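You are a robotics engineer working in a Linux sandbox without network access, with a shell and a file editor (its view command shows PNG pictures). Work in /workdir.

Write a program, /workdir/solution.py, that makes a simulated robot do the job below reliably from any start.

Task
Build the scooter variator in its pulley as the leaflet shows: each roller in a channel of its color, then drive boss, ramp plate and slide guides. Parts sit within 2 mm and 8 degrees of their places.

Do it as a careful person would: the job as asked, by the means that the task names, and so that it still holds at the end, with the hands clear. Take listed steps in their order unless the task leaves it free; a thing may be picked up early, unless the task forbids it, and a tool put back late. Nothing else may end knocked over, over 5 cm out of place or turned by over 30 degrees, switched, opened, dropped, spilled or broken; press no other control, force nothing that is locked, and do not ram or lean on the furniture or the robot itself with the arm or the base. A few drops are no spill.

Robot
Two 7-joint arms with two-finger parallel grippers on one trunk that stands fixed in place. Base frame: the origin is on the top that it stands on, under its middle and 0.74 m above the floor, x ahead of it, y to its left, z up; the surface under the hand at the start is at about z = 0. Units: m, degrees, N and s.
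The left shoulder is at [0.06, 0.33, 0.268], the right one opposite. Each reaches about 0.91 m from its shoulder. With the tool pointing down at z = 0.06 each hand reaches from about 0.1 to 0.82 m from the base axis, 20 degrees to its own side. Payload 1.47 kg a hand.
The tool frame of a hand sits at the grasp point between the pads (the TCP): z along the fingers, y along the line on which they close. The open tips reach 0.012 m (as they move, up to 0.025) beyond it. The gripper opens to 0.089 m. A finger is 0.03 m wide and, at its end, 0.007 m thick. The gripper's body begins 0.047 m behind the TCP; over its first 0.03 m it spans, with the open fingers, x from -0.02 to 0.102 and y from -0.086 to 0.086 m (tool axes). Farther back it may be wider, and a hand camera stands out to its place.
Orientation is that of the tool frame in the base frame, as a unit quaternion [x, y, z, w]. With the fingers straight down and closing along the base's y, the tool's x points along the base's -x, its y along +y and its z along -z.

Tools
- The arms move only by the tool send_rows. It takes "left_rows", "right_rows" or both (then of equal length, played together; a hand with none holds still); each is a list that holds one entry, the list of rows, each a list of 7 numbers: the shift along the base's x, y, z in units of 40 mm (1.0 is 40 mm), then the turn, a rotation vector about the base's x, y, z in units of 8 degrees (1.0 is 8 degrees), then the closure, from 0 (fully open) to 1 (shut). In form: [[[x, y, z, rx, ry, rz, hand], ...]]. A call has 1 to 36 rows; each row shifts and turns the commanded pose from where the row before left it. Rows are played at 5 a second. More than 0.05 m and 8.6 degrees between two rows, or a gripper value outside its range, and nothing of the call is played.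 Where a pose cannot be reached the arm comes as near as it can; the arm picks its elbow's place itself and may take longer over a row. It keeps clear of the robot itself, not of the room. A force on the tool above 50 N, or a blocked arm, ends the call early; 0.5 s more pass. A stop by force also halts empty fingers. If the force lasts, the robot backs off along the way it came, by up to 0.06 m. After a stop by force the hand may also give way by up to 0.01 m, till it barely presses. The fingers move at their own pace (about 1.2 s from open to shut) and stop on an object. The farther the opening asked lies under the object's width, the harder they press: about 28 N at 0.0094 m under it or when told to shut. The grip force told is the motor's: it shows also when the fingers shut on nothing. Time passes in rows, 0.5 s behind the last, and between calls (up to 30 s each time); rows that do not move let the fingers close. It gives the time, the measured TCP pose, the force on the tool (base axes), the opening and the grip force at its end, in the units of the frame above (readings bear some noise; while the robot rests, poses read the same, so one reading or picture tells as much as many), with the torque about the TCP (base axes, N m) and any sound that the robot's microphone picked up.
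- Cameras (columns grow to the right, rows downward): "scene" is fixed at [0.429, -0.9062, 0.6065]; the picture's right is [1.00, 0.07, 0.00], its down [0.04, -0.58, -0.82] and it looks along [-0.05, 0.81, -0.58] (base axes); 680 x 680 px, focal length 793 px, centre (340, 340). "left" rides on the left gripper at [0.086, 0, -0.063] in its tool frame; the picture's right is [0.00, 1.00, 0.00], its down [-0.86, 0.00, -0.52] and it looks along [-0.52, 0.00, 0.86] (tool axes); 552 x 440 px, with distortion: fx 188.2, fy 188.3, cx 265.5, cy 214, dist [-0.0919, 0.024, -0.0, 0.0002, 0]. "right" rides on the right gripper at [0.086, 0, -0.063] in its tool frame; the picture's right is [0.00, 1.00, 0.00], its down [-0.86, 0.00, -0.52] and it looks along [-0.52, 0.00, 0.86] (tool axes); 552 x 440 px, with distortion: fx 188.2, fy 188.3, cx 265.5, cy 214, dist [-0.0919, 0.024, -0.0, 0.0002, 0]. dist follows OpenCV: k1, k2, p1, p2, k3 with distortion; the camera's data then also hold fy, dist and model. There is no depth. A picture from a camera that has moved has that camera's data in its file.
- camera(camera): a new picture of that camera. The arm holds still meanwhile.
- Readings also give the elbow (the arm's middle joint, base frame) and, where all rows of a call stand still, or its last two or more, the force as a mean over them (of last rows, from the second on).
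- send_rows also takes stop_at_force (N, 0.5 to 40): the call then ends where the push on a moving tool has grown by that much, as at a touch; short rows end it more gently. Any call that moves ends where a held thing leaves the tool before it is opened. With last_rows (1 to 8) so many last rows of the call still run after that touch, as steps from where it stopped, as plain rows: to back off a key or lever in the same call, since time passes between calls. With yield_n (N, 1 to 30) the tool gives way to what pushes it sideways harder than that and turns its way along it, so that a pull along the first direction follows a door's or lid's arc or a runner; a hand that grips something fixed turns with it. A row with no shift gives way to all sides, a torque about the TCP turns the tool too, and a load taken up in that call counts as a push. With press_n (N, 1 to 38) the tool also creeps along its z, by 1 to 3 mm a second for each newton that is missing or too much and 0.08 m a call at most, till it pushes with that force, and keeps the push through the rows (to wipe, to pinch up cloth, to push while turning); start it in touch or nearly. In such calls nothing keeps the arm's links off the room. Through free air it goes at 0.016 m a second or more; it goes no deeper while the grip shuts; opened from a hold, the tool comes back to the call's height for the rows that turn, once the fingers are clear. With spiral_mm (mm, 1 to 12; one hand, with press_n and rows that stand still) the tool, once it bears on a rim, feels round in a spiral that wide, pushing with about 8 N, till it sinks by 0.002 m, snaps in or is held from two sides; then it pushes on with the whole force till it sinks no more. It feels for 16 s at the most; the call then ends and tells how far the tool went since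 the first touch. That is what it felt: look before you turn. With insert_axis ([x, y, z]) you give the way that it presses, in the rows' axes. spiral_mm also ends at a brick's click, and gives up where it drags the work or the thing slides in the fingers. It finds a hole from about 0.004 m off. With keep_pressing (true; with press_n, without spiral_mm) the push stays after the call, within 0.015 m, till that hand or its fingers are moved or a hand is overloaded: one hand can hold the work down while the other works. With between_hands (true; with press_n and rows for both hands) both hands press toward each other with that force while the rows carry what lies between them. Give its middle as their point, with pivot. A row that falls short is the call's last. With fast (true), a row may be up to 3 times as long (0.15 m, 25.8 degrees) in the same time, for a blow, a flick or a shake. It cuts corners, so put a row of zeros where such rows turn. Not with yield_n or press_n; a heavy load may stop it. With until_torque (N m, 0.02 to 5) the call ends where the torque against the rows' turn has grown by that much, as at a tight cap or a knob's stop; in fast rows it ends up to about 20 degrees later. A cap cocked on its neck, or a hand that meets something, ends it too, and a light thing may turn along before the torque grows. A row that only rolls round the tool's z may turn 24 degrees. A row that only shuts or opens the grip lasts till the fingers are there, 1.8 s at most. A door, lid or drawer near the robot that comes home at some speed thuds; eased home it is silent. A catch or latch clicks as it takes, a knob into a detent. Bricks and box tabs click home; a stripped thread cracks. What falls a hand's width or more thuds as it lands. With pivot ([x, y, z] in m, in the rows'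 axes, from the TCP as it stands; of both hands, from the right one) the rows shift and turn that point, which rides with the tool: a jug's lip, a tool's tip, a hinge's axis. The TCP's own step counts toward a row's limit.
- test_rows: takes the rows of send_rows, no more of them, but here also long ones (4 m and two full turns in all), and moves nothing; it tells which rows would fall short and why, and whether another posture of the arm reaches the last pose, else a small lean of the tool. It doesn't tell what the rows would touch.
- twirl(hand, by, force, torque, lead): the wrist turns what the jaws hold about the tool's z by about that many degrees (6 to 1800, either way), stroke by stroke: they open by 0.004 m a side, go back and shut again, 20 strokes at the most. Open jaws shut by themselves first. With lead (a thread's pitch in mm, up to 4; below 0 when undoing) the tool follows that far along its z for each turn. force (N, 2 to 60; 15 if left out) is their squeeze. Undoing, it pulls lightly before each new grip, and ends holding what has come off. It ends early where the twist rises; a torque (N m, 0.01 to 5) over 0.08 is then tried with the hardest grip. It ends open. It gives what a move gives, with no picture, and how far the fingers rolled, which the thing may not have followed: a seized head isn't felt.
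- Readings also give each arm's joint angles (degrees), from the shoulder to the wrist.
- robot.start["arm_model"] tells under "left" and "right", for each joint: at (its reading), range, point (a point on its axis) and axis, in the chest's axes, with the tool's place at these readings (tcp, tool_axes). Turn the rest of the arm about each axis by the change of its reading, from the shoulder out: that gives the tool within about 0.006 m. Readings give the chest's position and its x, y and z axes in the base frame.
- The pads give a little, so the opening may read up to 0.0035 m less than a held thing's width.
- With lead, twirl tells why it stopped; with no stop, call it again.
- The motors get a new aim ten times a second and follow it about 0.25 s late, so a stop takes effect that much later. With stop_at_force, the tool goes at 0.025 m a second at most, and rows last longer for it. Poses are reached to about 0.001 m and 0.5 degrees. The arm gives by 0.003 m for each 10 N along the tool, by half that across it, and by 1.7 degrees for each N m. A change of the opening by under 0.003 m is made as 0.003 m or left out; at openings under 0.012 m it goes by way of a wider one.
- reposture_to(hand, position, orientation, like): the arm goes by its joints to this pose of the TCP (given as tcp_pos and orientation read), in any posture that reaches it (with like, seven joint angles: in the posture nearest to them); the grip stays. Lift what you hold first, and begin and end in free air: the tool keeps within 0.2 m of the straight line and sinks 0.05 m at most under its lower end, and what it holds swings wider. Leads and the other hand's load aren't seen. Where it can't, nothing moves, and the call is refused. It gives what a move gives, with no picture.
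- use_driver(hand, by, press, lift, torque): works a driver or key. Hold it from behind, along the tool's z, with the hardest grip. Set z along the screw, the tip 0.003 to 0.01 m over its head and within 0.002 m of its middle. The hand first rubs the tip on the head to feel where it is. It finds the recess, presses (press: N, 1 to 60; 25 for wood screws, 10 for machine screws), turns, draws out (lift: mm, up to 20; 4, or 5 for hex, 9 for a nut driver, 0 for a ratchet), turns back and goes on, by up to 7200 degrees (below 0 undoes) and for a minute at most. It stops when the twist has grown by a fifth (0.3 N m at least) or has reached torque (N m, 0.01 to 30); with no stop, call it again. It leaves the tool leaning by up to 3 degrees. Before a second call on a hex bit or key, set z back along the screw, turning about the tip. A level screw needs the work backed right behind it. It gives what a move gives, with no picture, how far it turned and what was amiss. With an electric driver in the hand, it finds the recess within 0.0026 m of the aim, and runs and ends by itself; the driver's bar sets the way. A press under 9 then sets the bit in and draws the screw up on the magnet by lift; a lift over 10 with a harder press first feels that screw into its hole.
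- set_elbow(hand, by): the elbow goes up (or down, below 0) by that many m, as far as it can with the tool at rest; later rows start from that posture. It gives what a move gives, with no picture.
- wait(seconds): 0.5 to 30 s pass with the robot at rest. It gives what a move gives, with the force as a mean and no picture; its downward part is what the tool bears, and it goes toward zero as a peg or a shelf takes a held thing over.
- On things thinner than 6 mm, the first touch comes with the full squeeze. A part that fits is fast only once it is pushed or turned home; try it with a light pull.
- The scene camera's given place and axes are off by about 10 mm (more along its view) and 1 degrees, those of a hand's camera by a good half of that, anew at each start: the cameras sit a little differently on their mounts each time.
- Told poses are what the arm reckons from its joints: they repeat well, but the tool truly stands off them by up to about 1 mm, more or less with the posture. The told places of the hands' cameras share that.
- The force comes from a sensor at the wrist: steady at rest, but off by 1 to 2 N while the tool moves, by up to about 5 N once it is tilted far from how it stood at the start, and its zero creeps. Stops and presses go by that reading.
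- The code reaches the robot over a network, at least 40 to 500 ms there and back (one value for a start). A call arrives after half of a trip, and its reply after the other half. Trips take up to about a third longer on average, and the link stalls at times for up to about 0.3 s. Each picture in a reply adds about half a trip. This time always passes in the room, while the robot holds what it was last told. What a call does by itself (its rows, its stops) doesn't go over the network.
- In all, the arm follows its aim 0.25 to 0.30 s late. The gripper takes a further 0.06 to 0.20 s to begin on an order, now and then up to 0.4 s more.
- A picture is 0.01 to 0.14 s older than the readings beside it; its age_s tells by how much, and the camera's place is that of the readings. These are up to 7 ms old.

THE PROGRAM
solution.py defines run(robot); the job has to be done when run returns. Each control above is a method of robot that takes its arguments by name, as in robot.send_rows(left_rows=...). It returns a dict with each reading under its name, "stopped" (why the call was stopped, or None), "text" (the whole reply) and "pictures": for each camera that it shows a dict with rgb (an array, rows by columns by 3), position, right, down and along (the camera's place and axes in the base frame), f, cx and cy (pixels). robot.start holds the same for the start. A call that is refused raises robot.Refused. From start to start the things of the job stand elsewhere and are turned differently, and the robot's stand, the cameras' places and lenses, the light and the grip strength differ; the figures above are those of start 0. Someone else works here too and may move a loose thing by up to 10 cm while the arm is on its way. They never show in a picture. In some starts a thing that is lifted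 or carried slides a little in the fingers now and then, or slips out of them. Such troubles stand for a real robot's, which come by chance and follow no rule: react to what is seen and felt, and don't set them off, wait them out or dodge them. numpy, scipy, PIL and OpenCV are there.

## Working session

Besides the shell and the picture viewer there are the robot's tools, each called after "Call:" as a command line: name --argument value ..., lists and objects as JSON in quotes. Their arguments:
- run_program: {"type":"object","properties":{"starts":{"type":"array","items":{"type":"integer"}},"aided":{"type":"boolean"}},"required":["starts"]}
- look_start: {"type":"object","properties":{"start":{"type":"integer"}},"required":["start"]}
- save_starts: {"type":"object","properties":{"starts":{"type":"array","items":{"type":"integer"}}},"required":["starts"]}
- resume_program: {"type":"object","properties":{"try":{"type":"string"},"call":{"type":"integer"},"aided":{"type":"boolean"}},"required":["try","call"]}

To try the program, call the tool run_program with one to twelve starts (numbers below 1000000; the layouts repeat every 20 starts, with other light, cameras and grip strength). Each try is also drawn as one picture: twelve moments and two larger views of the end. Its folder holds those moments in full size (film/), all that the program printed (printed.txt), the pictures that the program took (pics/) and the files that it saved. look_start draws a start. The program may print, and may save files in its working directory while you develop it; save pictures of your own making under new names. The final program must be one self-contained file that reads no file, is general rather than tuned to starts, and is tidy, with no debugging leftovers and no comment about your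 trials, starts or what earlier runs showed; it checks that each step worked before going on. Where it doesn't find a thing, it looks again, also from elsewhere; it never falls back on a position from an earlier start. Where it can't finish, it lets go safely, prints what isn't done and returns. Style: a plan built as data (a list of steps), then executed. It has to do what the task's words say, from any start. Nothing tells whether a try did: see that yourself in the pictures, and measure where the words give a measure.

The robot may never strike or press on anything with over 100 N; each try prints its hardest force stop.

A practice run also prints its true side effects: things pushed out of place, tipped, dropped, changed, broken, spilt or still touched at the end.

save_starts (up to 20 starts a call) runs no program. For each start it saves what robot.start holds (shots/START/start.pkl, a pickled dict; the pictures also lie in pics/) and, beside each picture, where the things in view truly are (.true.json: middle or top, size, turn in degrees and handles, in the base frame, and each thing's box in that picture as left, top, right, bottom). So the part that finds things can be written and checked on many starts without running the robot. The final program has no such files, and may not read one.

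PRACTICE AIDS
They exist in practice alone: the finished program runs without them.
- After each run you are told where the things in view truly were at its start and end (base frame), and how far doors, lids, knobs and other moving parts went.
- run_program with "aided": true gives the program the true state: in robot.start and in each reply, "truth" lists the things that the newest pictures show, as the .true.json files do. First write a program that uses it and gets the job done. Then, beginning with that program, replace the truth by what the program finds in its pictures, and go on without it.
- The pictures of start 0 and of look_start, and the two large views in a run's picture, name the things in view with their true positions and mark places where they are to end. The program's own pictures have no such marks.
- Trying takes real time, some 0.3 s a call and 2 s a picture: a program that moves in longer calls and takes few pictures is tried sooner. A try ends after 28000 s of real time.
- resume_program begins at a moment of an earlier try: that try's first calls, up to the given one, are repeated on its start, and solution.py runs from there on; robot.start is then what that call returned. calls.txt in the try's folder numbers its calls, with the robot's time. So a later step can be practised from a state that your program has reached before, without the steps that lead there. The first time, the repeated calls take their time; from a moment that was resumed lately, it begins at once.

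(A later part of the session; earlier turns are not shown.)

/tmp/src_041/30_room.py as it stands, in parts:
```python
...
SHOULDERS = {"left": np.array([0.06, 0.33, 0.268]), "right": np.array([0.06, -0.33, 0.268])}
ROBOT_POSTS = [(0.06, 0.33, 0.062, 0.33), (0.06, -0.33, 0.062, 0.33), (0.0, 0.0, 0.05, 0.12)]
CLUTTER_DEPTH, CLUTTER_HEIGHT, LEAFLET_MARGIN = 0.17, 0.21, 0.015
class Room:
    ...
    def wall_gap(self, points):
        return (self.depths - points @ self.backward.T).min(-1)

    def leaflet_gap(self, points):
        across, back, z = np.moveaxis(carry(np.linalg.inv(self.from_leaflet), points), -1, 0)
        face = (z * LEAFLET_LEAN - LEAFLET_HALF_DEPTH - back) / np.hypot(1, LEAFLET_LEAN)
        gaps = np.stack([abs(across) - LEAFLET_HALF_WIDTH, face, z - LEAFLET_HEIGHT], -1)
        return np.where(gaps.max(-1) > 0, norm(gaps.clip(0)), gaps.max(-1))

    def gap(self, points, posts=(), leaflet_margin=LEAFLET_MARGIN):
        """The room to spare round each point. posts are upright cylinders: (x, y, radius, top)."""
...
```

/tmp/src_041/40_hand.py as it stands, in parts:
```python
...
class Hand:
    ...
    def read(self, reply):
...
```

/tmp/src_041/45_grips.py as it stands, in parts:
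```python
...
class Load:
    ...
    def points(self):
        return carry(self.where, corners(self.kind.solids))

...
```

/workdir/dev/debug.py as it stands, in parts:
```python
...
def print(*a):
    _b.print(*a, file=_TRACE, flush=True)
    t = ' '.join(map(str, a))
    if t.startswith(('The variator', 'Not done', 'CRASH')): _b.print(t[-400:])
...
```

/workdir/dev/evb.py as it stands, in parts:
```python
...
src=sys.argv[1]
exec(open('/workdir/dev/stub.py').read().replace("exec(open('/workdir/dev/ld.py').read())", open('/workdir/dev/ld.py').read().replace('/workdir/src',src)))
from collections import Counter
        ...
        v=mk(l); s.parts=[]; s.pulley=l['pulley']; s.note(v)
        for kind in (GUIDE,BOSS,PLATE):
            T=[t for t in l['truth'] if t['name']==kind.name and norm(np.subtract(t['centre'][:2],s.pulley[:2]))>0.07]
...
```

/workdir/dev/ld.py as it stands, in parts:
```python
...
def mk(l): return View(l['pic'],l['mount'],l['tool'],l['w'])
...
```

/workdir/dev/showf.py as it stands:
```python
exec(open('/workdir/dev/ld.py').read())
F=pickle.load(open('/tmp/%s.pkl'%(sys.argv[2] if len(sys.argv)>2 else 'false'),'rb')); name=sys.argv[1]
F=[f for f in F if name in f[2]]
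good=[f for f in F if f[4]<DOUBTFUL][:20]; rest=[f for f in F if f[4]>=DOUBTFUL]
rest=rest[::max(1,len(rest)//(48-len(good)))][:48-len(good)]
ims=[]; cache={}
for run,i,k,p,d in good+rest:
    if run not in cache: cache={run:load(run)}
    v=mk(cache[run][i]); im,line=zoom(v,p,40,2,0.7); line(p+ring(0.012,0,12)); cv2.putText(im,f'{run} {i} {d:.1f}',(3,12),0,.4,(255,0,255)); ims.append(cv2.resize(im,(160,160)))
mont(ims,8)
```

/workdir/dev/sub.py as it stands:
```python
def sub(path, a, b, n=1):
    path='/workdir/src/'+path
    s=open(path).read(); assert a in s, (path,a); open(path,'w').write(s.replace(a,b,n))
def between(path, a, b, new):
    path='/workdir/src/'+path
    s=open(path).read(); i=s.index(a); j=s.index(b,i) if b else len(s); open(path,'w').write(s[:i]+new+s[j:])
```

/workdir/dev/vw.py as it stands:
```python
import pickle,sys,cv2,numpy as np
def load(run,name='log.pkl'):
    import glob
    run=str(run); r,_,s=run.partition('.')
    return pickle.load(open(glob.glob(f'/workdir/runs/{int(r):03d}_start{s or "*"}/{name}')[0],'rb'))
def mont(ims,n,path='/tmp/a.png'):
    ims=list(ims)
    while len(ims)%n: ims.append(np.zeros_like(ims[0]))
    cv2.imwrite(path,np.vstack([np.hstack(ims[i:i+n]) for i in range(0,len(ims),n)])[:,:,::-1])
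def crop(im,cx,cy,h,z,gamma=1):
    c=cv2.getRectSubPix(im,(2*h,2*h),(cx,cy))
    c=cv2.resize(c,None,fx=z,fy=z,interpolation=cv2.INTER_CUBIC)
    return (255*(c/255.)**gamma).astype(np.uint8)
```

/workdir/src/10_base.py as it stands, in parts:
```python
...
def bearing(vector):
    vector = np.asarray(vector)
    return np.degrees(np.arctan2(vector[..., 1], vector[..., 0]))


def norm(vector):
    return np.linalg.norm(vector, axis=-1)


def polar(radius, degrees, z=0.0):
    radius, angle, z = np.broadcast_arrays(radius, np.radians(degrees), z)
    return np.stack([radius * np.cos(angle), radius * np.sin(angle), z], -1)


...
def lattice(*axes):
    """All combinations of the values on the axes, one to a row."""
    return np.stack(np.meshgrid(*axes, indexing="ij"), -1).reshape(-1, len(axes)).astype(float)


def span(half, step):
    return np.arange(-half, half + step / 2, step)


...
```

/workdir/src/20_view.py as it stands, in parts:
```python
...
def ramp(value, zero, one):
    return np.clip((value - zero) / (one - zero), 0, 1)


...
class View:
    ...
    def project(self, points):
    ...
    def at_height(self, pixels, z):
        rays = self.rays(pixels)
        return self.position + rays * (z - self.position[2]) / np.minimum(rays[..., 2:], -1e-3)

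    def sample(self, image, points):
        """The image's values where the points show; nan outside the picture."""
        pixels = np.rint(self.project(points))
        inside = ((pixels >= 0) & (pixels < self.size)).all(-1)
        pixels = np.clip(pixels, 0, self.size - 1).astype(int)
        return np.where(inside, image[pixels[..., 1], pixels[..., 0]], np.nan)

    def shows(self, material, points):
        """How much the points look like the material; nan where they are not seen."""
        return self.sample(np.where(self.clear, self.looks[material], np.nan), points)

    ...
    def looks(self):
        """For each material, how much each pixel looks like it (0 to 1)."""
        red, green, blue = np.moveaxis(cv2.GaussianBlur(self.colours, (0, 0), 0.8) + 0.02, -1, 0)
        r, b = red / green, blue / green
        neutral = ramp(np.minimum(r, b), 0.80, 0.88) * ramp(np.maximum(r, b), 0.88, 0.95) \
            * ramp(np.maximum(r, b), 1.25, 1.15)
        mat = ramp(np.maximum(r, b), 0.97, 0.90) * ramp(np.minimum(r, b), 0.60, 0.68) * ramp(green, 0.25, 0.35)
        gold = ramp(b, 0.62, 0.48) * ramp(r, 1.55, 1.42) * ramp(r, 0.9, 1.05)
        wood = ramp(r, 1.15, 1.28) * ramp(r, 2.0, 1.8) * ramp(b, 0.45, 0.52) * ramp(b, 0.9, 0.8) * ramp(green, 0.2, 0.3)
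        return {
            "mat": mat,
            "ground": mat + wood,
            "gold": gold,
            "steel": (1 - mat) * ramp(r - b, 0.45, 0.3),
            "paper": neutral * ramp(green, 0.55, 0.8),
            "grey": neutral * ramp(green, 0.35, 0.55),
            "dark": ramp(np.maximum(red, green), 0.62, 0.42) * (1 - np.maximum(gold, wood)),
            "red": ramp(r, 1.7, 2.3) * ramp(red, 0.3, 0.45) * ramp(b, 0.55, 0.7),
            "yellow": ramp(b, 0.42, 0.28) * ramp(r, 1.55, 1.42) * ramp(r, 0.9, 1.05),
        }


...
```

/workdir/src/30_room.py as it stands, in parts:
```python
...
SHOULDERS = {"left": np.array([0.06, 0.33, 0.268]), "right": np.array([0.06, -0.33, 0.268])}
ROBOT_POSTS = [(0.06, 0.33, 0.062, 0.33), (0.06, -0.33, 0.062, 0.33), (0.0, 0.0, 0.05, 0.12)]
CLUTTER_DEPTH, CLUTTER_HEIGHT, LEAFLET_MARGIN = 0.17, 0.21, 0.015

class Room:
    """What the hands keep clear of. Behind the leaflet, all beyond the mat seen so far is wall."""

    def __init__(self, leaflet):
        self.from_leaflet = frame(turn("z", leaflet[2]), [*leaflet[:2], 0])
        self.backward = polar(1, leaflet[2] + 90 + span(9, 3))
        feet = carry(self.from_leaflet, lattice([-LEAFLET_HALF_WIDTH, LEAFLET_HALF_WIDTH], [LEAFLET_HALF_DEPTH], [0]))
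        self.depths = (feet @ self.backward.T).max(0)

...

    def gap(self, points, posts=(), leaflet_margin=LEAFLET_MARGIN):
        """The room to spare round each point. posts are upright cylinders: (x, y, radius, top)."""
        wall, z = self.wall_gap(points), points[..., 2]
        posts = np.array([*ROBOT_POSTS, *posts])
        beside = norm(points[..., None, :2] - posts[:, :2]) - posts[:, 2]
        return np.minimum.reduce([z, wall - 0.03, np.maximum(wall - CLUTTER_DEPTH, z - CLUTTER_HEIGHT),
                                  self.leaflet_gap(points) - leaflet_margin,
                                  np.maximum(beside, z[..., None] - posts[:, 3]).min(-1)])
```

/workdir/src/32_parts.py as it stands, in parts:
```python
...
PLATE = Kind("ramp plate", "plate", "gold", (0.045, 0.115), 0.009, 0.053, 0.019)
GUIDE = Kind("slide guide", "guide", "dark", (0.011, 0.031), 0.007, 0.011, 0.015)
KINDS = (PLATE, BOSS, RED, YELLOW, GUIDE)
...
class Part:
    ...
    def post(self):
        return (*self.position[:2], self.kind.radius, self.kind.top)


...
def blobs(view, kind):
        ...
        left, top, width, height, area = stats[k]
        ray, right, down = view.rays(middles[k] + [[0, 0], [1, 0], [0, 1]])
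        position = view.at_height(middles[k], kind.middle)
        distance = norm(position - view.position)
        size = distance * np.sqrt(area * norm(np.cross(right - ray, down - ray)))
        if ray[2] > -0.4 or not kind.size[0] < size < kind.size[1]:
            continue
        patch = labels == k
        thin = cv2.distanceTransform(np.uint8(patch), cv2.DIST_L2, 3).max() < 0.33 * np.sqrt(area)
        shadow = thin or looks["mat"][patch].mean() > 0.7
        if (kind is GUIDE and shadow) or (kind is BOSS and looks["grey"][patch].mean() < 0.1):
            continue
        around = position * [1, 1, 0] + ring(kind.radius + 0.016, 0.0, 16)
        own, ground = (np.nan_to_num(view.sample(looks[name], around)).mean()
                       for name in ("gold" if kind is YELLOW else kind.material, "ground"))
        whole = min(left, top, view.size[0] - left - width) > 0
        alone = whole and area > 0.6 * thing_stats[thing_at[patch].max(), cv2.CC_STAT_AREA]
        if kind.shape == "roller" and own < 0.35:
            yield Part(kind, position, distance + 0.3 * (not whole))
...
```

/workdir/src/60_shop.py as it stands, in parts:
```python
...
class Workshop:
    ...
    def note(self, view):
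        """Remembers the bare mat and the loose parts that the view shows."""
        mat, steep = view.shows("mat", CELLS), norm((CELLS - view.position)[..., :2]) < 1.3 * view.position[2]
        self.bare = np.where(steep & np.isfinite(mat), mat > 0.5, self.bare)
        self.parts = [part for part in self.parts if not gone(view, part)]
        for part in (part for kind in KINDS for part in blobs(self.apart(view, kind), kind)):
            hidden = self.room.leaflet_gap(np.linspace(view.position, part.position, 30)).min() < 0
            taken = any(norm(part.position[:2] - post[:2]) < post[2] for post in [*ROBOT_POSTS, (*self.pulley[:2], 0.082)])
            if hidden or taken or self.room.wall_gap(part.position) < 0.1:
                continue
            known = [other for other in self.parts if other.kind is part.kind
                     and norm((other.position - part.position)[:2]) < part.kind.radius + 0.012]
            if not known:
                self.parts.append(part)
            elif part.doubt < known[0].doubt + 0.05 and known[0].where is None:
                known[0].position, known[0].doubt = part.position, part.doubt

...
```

View /tmp/b.png

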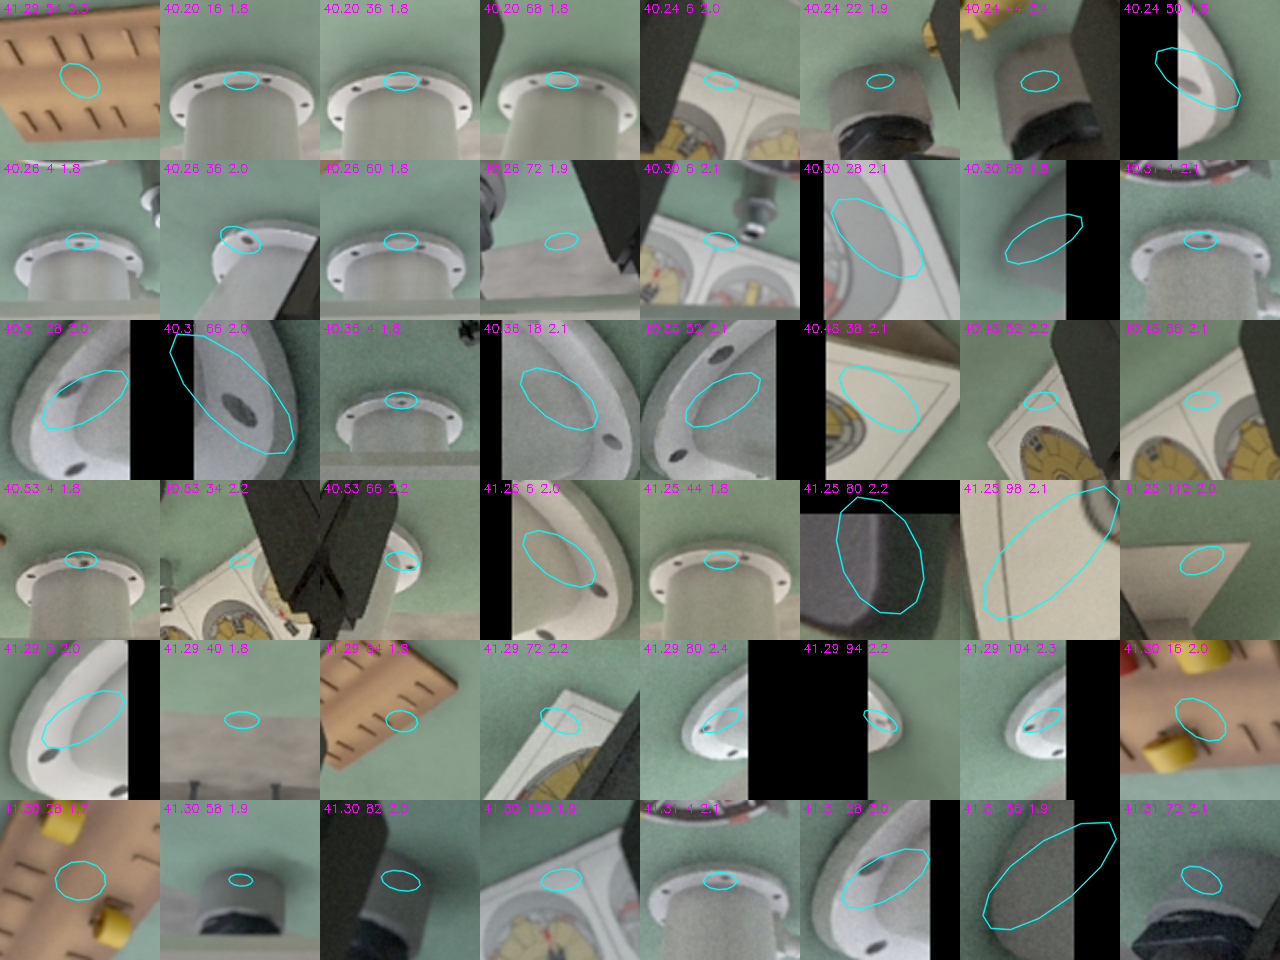

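View /tmp/a.png

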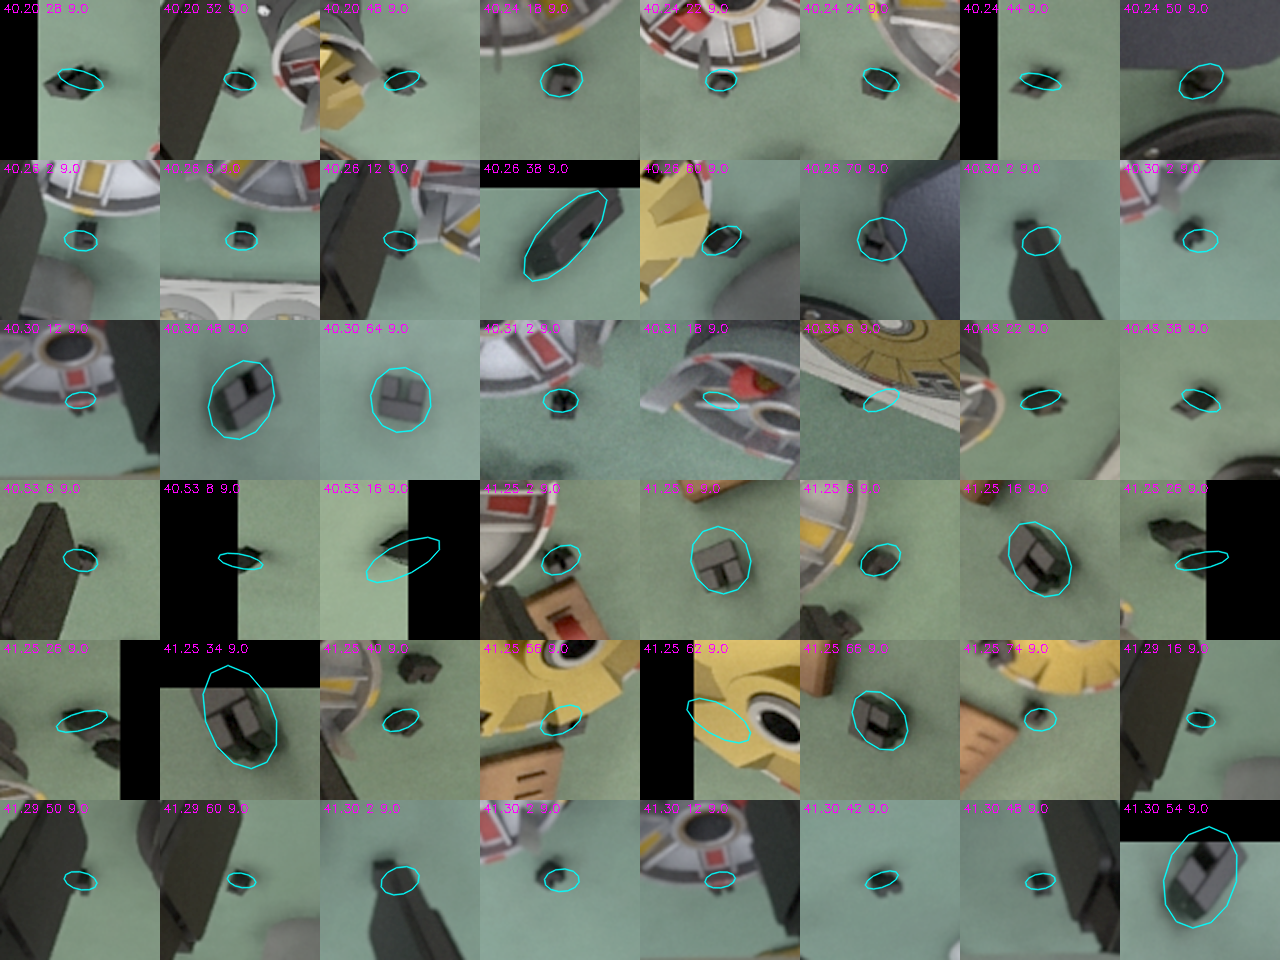

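```bash
cd /workdir; cat > /tmp/t.py <<'E'
exec(open('/workdir/dev/ld.py').read())
for run,i,c in (('40.20',16,(0.06,0.33)),('40.26',4,(0.06,0.33)),('40.36',4,(0.06,0.33)),('40.24',22,(0,0)),('41.30',58,(0,0)),('41.31',72,(0,0))):
    v=mk(load(run)[i])
    for cc in (c,(c[0],-c[1])):
        a=bearing(v.position[:2]-cc); rs=np.arange(0.03,0.12,0.001)
        m=v.sample(v.looks['mat'],polar(rs,a)+[*cc,0]); 
        if np.nanmin(np.r_[m,1])<.5: print(run,i,cc,rs[np.flatnonzero(m<.5)[-1]].round(3))
for run,i in (('40.30',48),('40.30',64),('41.25',6),('41.25',16),('41.30',54),('41.34',117),('41.31',130)):
    l=load(run)[i]; v=mk(l)
    for t in l['truth']:
        if t['name']=='slide guide' and t['centre'][2]<.03:
            pts=np.array(t['centre'])+lattice(span(.005,.001),span(.005,.001),[0.006])
            if np.isnan(v.shows('mat',pts)).any(): continue
            col=cv2.GaussianBlur(v.colours,(0,0),0.8)+0.02
            s=np.array([v.sample(col[...,k],pts) for k in range(3)]).T
            print(run,i,'r',np.percentile(s[:,0]/s[:,1],[10,50,90]).round(2),'b',np.percentile(s[:,2]/s[:,1],[10,50,90]).round(2),'g',np.percentile(s[:,1],[10,50,90]).round(2))
E
python3 /tmp/t.py
```

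```text
40.20 16 (0.06, -0.33) 0.052
40.26 4 (0.06, 0.33) 0.07
40.36 4 (0.06, -0.33) 0.07
40.24 22 (0, 0) 0.039
40.24 22 (0, 0) 0.039
41.30 58 (0, 0) 0.03
41.30 58 (0, 0) 0.03
41.31 72 (0, 0) 0.045
41.31 72 (0, 0) 0.045
40.30 48 r [0.84 1.   1.01] b [0.89 0.99 1.  ] g [0.23 0.35 0.4 ]
40.30 48 r [0.96 1.   1.01] b [0.97 0.99 1.  ] g [0.14 0.52 0.57]
40.30 64 r [0.88 1.   1.02] b [0.91 0.99 1.  ] g [0.39 0.49 0.53]
41.25 6 r [0.96 1.01 1.03] b [0.86 0.98 1.  ] g [0.2  0.54 0.58]
41.25 6 r [0.95 1.05 1.09] b [0.88 0.94 0.97] g [0.19 0.29 0.32]
41.25 16 r [0.97 1.07 1.1 ] b [0.83 0.91 0.95] g [0.18 0.29 0.32]
41.25 16 r [1.   1.02 1.09] b [0.85 0.98 1.01] g [0.08 0.45 0.54]
41.25 16 r [0.98 1.05 1.07] b [0.89 0.95 0.99] g [0.17 0.29 0.31]
41.30 54 r [0.85 1.01 1.03] b [0.87 0.98 0.99] g [0.25 0.4  0.45]
41.34 117 r [0.98 1.06 1.1 ] b [0.83 0.91 0.97] g [0.18 0.29 0.32]
41.31 130 r [1.16 1.22 1.28] b [0.77 0.85 0.91] g [0.21 0.33 0.65]
```

```bash
cd /workdir; cat > /tmp/e.py <<'E'
exec(open('dev/sub.py').read())
sub('20_view.py','''"dark": ramp(np.maximum(red, green), 0.62, 0.42) * (1 - np.maximum(gold, wood)),''','''"dark": ramp(np.maximum(red, green), 0.8, 0.6) * (1 - np.maximum(gold, mat + wood)),''')
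sub('32_parts.py','''        shadow = thin or looks["mat"][patch].mean() > 0.7
        if (kind is GUIDE and shadow) or''','''        if (kind is GUIDE and thin) or''')
sub('30_room.py','''ROBOT_POSTS = [(0.06, 0.33, 0.062, 0.33), (0.06, -0.33, 0.062, 0.33), (0.0, 0.0, 0.05, 0.12)]''',
'''ROBOT_POSTS = np.array([(0.0, 0.0, 0.05, 0.12), *((*shoulder[:2], *size) for shoulder in SHOULDERS.values()
                                                  for size in ((0.062, 0.33), (0.072, 0.015)))])''')
sub('30_room.py','''    def gap(self, points, posts=(), leaflet_margin=LEAFLET_MARGIN):
        """The room to spare round each point. posts are upright cylinders: (x, y, radius, top)."""
        wall, z = self.wall_gap(points), points[..., 2]
        posts = np.array([*ROBOT_POSTS, *posts])
        beside = norm(points[..., None, :2] - posts[:, :2]) - posts[:, 2]
        return np.minimum.reduce([z, wall - 0.03, np.maximum(wall - CLUTTER_DEPTH, z - CLUTTER_HEIGHT),
                                  self.leaflet_gap(points) - leaflet_margin,
                                  np.maximum(beside, z[..., None] - posts[:, 3]).min(-1)])''','''    def gap(self, points, posts=(), leaflet_margin=LEAFLET_MARGIN):
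        """The room to spare round each point."""
        wall, z = self.wall_gap(points), points[..., 2]
        return np.minimum.reduce([z, wall - 0.03, np.maximum(wall - CLUTTER_DEPTH, z - CLUTTER_HEIGHT),
                                  self.leaflet_gap(points) - leaflet_margin,
                                  post_gap(points, np.array([*ROBOT_POSTS, *posts]))])

    def holds(self, view, point):
        """Whether what shows at this point lies on the mat, rather than being the leaflet or the robot."""
        sight = np.linspace(view.position, view.at_height(view.project(point), 0.01), 40)
        return min(self.leaflet_gap(sight).min(), post_gap(sight, ROBOT_POSTS).min(), self.wall_gap(point) - 0.1) > 0''')
sub('30_room.py','''class Room:''','''def post_gap(points, posts):
    """How far each point is from the nearest of these upright cylinders (x, y, radius, top)."""
    beside = norm(points[..., None, :2] - posts[:, :2]) - posts[:, 2]
    return np.maximum(beside, points[..., 2:] - posts[:, 3]).min(-1)


class Room:''')
sub('60_shop.py','''            hidden = self.room.leaflet_gap(np.linspace(view.position, part.position, 30)).min() < 0
            taken = any(norm(part.position[:2] - post[:2]) < post[2] for post in [*ROBOT_POSTS, (*self.pulley[:2], 0.082)])
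            if hidden or taken or self.room.wall_gap(part.position) < 0.1:
                continue
''','''            if norm(part.position[:2] - self.pulley[:2]) < 0.082 or not self.room.holds(view, part.position):
                continue
''')
E
python3 /tmp/e.py; python3 dev/evb.py /workdir/src 40,41; python3 dev/showf.py i; cp /tmp/a.png /tmp/b.png; python3 dev/showf.py guide miss
```

```text
('boss', 'doubtful') 12
('boss', 'false doubtful') 40
('boss', 'false good') 1
('boss', 'good') 46
('boss', 'miss') 29
('guide', 'doubtful') 86
('guide', 'false doubtful') 73
('guide', 'false good') 2
('guide', 'good') 423
('guide', 'miss') 76
('plate', 'doubtful') 50
('plate', 'good') 33
('plate', 'miss') 21
```

View /tmp/b.png

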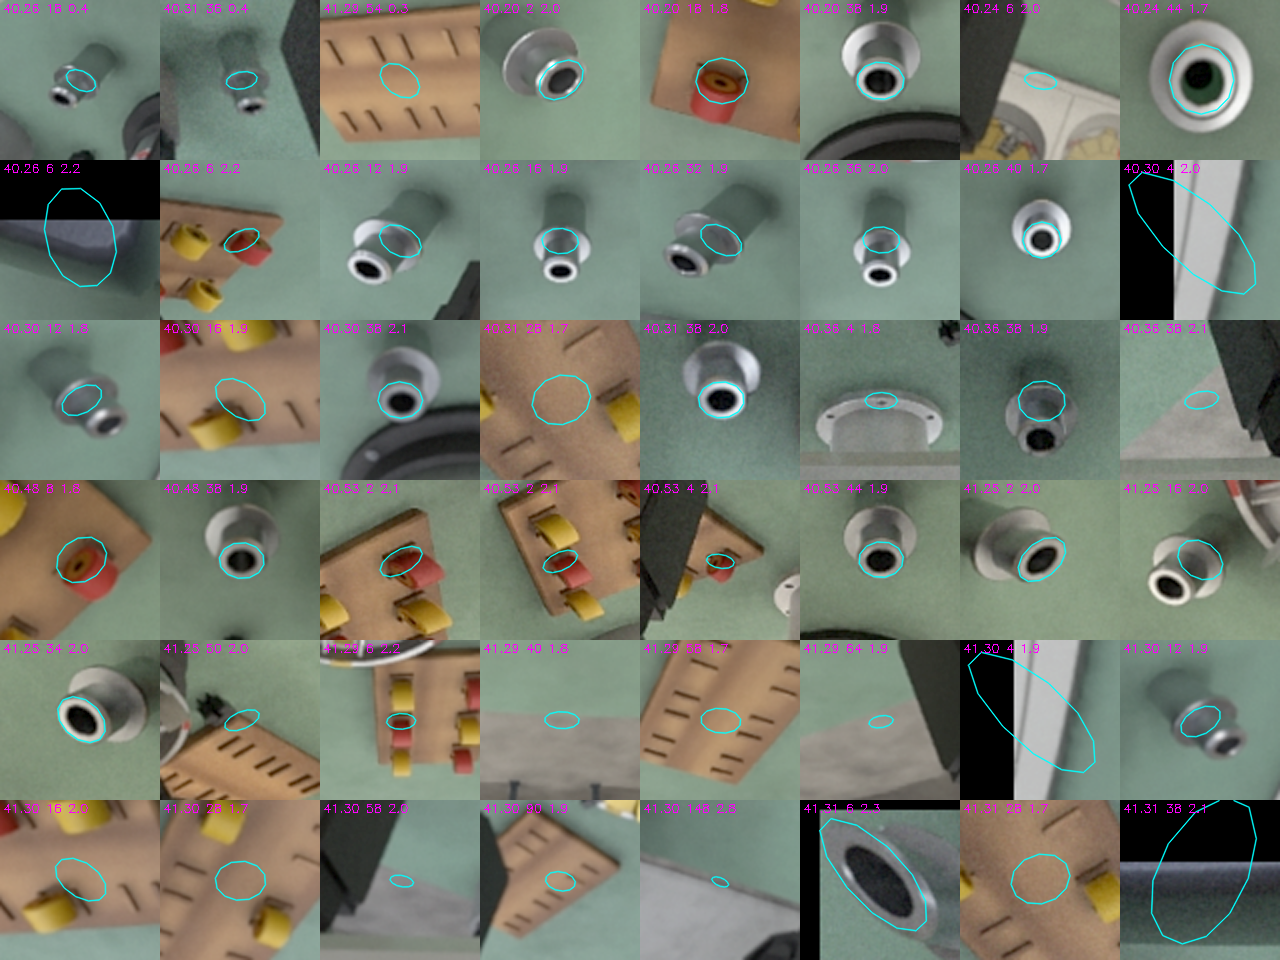

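View /tmp/a.png

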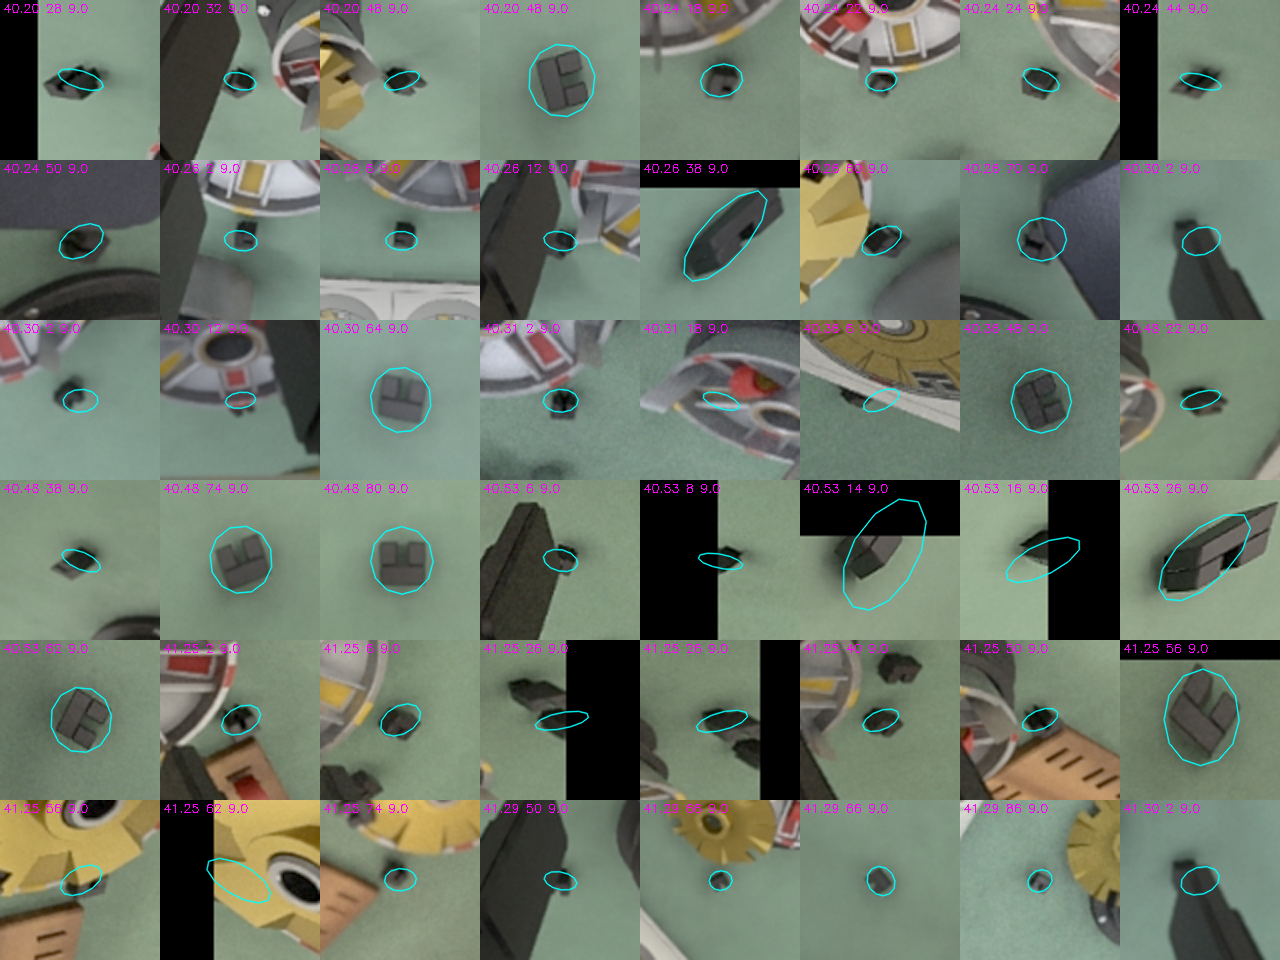

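```bash
cd /workdir; cat > /tmp/e.py <<'E'
exec(open('dev/sub.py').read())
sub('20_view.py','''"dark": ramp(np.maximum(red, green), 0.8, 0.6) * (1 - np.maximum(gold, mat + wood)),''','''"dark": (1 - mat) * ramp(r - b, 0.6, 0.45) * ramp(np.maximum(red, green), 0.8, 0.6),''')
sub('32_parts.py','''        thin = cv2.distanceTransform(np.uint8(patch), cv2.DIST_L2, 3).max() < 0.33 * np.sqrt(area)
        if (kind is GUIDE and thin) or''','''        straggling = area < 2.5 * np.linalg.eigvalsh(np.cov(np.nonzero(patch))).max()
        if straggling or''')
sub('32_parts.py','"dark", (0.011, 0.031)','"dark", (0.0085, 0.031)')
E
python3 /tmp/e.py; sed -i 's/for kind in (GUIDE,BOSS,PLATE):/for kind in KINDS:/' dev/evb.py; python3 dev/evb.py /tmp/src_041 40,41 > /tmp/o1.txt; python3 dev/evb.py /workdir/src 40,41 | paste - /tmp/o1.txt; python3 dev/showf.py i; cp /tmp/a.png /tmp/b.png; python3 dev/showf.py guide miss
```

```text
('boss', 'doubtful') 12	('boss', 'doubtful') 5
('boss', 'false doubtful') 14	('boss', 'false doubtful') 173
('boss', 'good') 46	('boss', 'good') 48
('boss', 'miss') 29	('boss', 'miss') 34
('guide', 'doubtful') 93	('guide', 'doubtful') 68
('guide', 'false doubtful') 127	('guide', 'false doubtful') 386
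('guide', 'false good') 9	('guide', 'false good') 5
('guide', 'good') 436	('guide', 'good') 441
('guide', 'miss') 56	('guide', 'miss') 76
('plate', 'doubtful') 50	('plate', 'doubtful') 50
('plate', 'good') 33	('plate', 'good') 33
('plate', 'miss') 21	('plate', 'miss') 21
('roller', 'false good') 3	('roller', 'false good') 3
('roller', 'good') 416	('roller', 'good') 416
('roller', 'miss') 9	('roller', 'miss') 9
```

View /tmp/a.png

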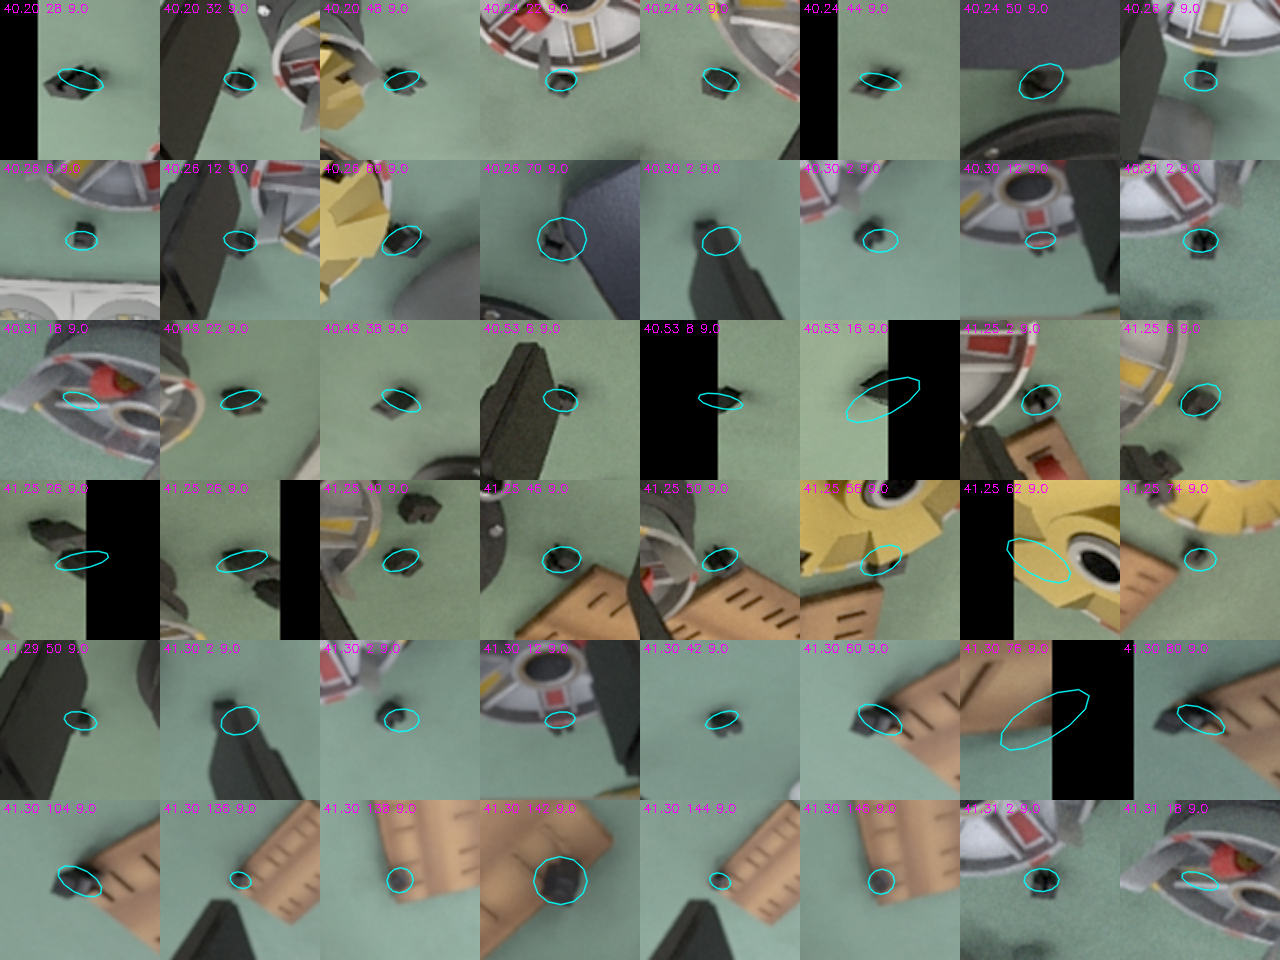

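```bash
cd /workdir; cat > /tmp/e.py <<'E'
exec(open('dev/sub.py').read())
between('20_view.py','''        gold = ramp(b, 0.62''','''            "paper":''','''        wood = ramp(r, 0.9, 0.97) * ramp(r, 2.0, 1.8) * ramp(b, 0.45, 0.52) * ramp(b, 0.85, 0.79) * ramp(green, 0.2, 0.3)
        metal = (1 - mat - wood) * ramp(r - b, 0.5, 0.35)
        return {
            "mat": mat,
            "ground": mat + wood,
            "gold": ramp(b, 0.62, 0.48) * ramp(r, 1.55, 1.42) * ramp(r, 0.9, 1.05),
            "steel": metal,
''')
sub('20_view.py','''"dark": (1 - mat) * ramp(r - b, 0.6, 0.45) * ramp(np.maximum(red, green), 0.8, 0.6),''','''"dark": metal * ramp(np.maximum(red, green), 0.8, 0.6),''')
E
python3 /tmp/e.py; sed -n '/def looks/,/^def match/p' src/20_view.py;  python3 dev/evb.py /workdir/src 40,41 | paste - /tmp/o1.txt; python3 dev/showf.py i; cp /tmp/a.png /tmp/b.png; python3 dev/showf.py guide miss
```

```text
    def looks(self):
        """For each material, how much each pixel looks like it (0 to 1)."""
        red, green, blue = np.moveaxis(cv2.GaussianBlur(self.colours, (0, 0), 0.8) + 0.02, -1, 0)
        r, b = red / green, blue / green
        neutral = ramp(np.minimum(r, b), 0.80, 0.88) * ramp(np.maximum(r, b), 0.88, 0.95) \
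            * ramp(np.maximum(r, b), 1.25, 1.15)
        mat = ramp(np.maximum(r, b), 0.97, 0.90) * ramp(np.minimum(r, b), 0.60, 0.68) * ramp(green, 0.25, 0.35)
        wood = ramp(r, 0.9, 0.97) * ramp(r, 2.0, 1.8) * ramp(b, 0.45, 0.52) * ramp(b, 0.85, 0.79) * ramp(green, 0.2, 0.3)
        metal = (1 - mat - wood) * ramp(r - b, 0.5, 0.35)
        return {
            "mat": mat,
            "ground": mat + wood,
            "gold": ramp(b, 0.62, 0.48) * ramp(r, 1.55, 1.42) * ramp(r, 0.9, 1.05),
            "steel": metal,
            "paper": neutral * ramp(green, 0.55, 0.8),
            "grey": neutral * ramp(green, 0.35, 0.55),
            "dark": metal * ramp(np.maximum(red, green), 0.8, 0.6),
            "red": ramp(r, 1.7, 2.3) * ramp(red, 0.3, 0.45) * ramp(b, 0.55, 0.7),
            "yellow": ramp(b, 0.42, 0.28) * ramp(r, 1.55, 1.42) * ramp(r, 0.9, 1.05),
        }


def match(views, pattern, spots):
('boss', 'doubtful') 12	('boss', 'doubtful') 5
('boss', 'false doubtful') 14	('boss', 'false doubtful') 173
('boss', 'good') 46	('boss', 'good') 48
('boss', 'miss') 29	('boss', 'miss') 34
('guide', 'doubtful') 91	('guide', 'doubtful') 68
('guide', 'false doubtful') 124	('guide', 'false doubtful') 386
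('guide', 'false good') 10	('guide', 'false good') 5
('guide', 'good') 440	('guide', 'good') 441
('guide', 'miss') 54	('guide', 'miss') 76
('plate', 'doubtful') 46	('plate', 'doubtful') 50
('plate', 'good') 38	('plate', 'good') 33
('plate', 'miss') 20	('plate', 'miss') 21
('roller', 'false good') 3	('roller', 'false good') 3
('roller', 'good') 416	('roller', 'good') 416
('roller', 'miss') 9	('roller', 'miss') 9
```

View /tmp/a.png

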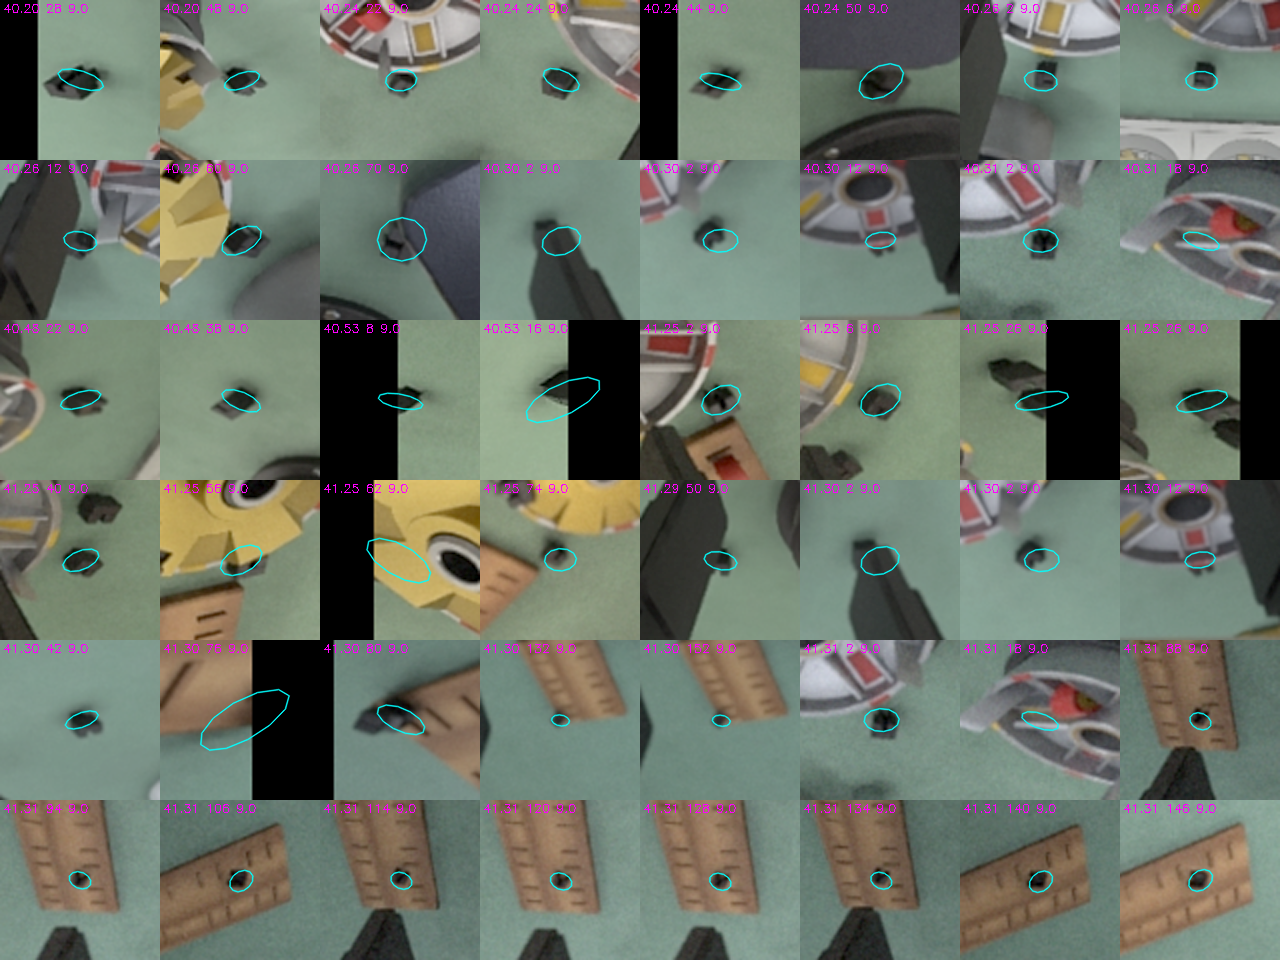

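View /tmp/b.png

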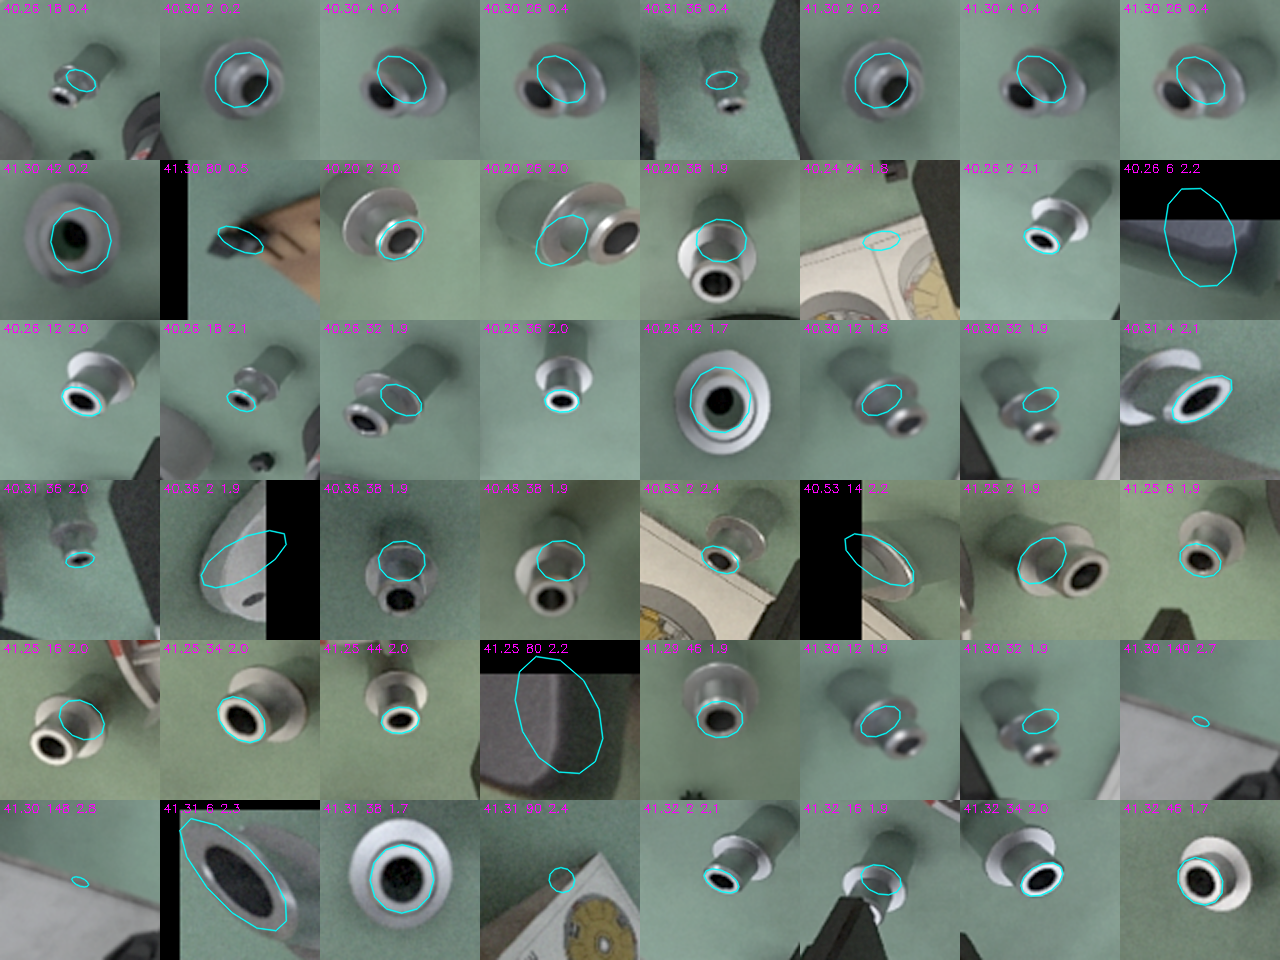

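```bash
cd /workdir; cat > /tmp/e.py <<'E'
exec(open('dev/sub.py').read())
sub('20_view.py','''ramp(b, 0.85, 0.79) * ramp(green, 0.2, 0.3)''','''ramp(b, 0.85, 0.79) * ramp(red, 0.35, 0.5)''')
sub('20_view.py','''        metal = (1 - mat - wood) * ramp(r - b, 0.5, 0.35)
''','''        colourless = (1 - mat - wood) * ramp(red - blue, 0.15 + 0.3 * green, 0.1 + 0.22 * green)
''')
sub('20_view.py','"steel": metal','"steel": colourless')
sub('20_view.py','"dark": metal','"dark": colourless')
E
python3 /tmp/e.py; python3 dev/evb.py /workdir/src 40,41 | paste - /tmp/o1.txt; python3 dev/showf.py i; cp /tmp/a.png /tmp/b.png; python3 - <<'E'
import pickle
M=pickle.load(open('/tmp/miss.pkl','rb')); pickle.dump([m for m in M if m[0] in ('41.30','41.31','41.34')],open('/tmp/miss.pkl','wb'))
E
python3 dev/showf.py guide miss
```

```text
('boss', 'doubtful') 12	('boss', 'doubtful') 5
('boss', 'false doubtful') 14	('boss', 'false doubtful') 173
('boss', 'good') 46	('boss', 'good') 48
('boss', 'miss') 29	('boss', 'miss') 34
('guide', 'doubtful') 88	('guide', 'doubtful') 68
('guide', 'false doubtful') 123	('guide', 'false doubtful') 386
('guide', 'false good') 9	('guide', 'false good') 5
('guide', 'good') 453	('guide', 'good') 441
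('guide', 'miss') 44	('guide', 'miss') 76
('plate', 'doubtful') 46	('plate', 'doubtful') 50
('plate', 'good') 37	('plate', 'good') 33
('plate', 'miss') 21	('plate', 'miss') 21
('roller', 'false good') 3	('roller', 'false good') 3
('roller', 'good') 416	('roller', 'good') 416
('roller', 'miss') 9	('roller', 'miss') 9
```

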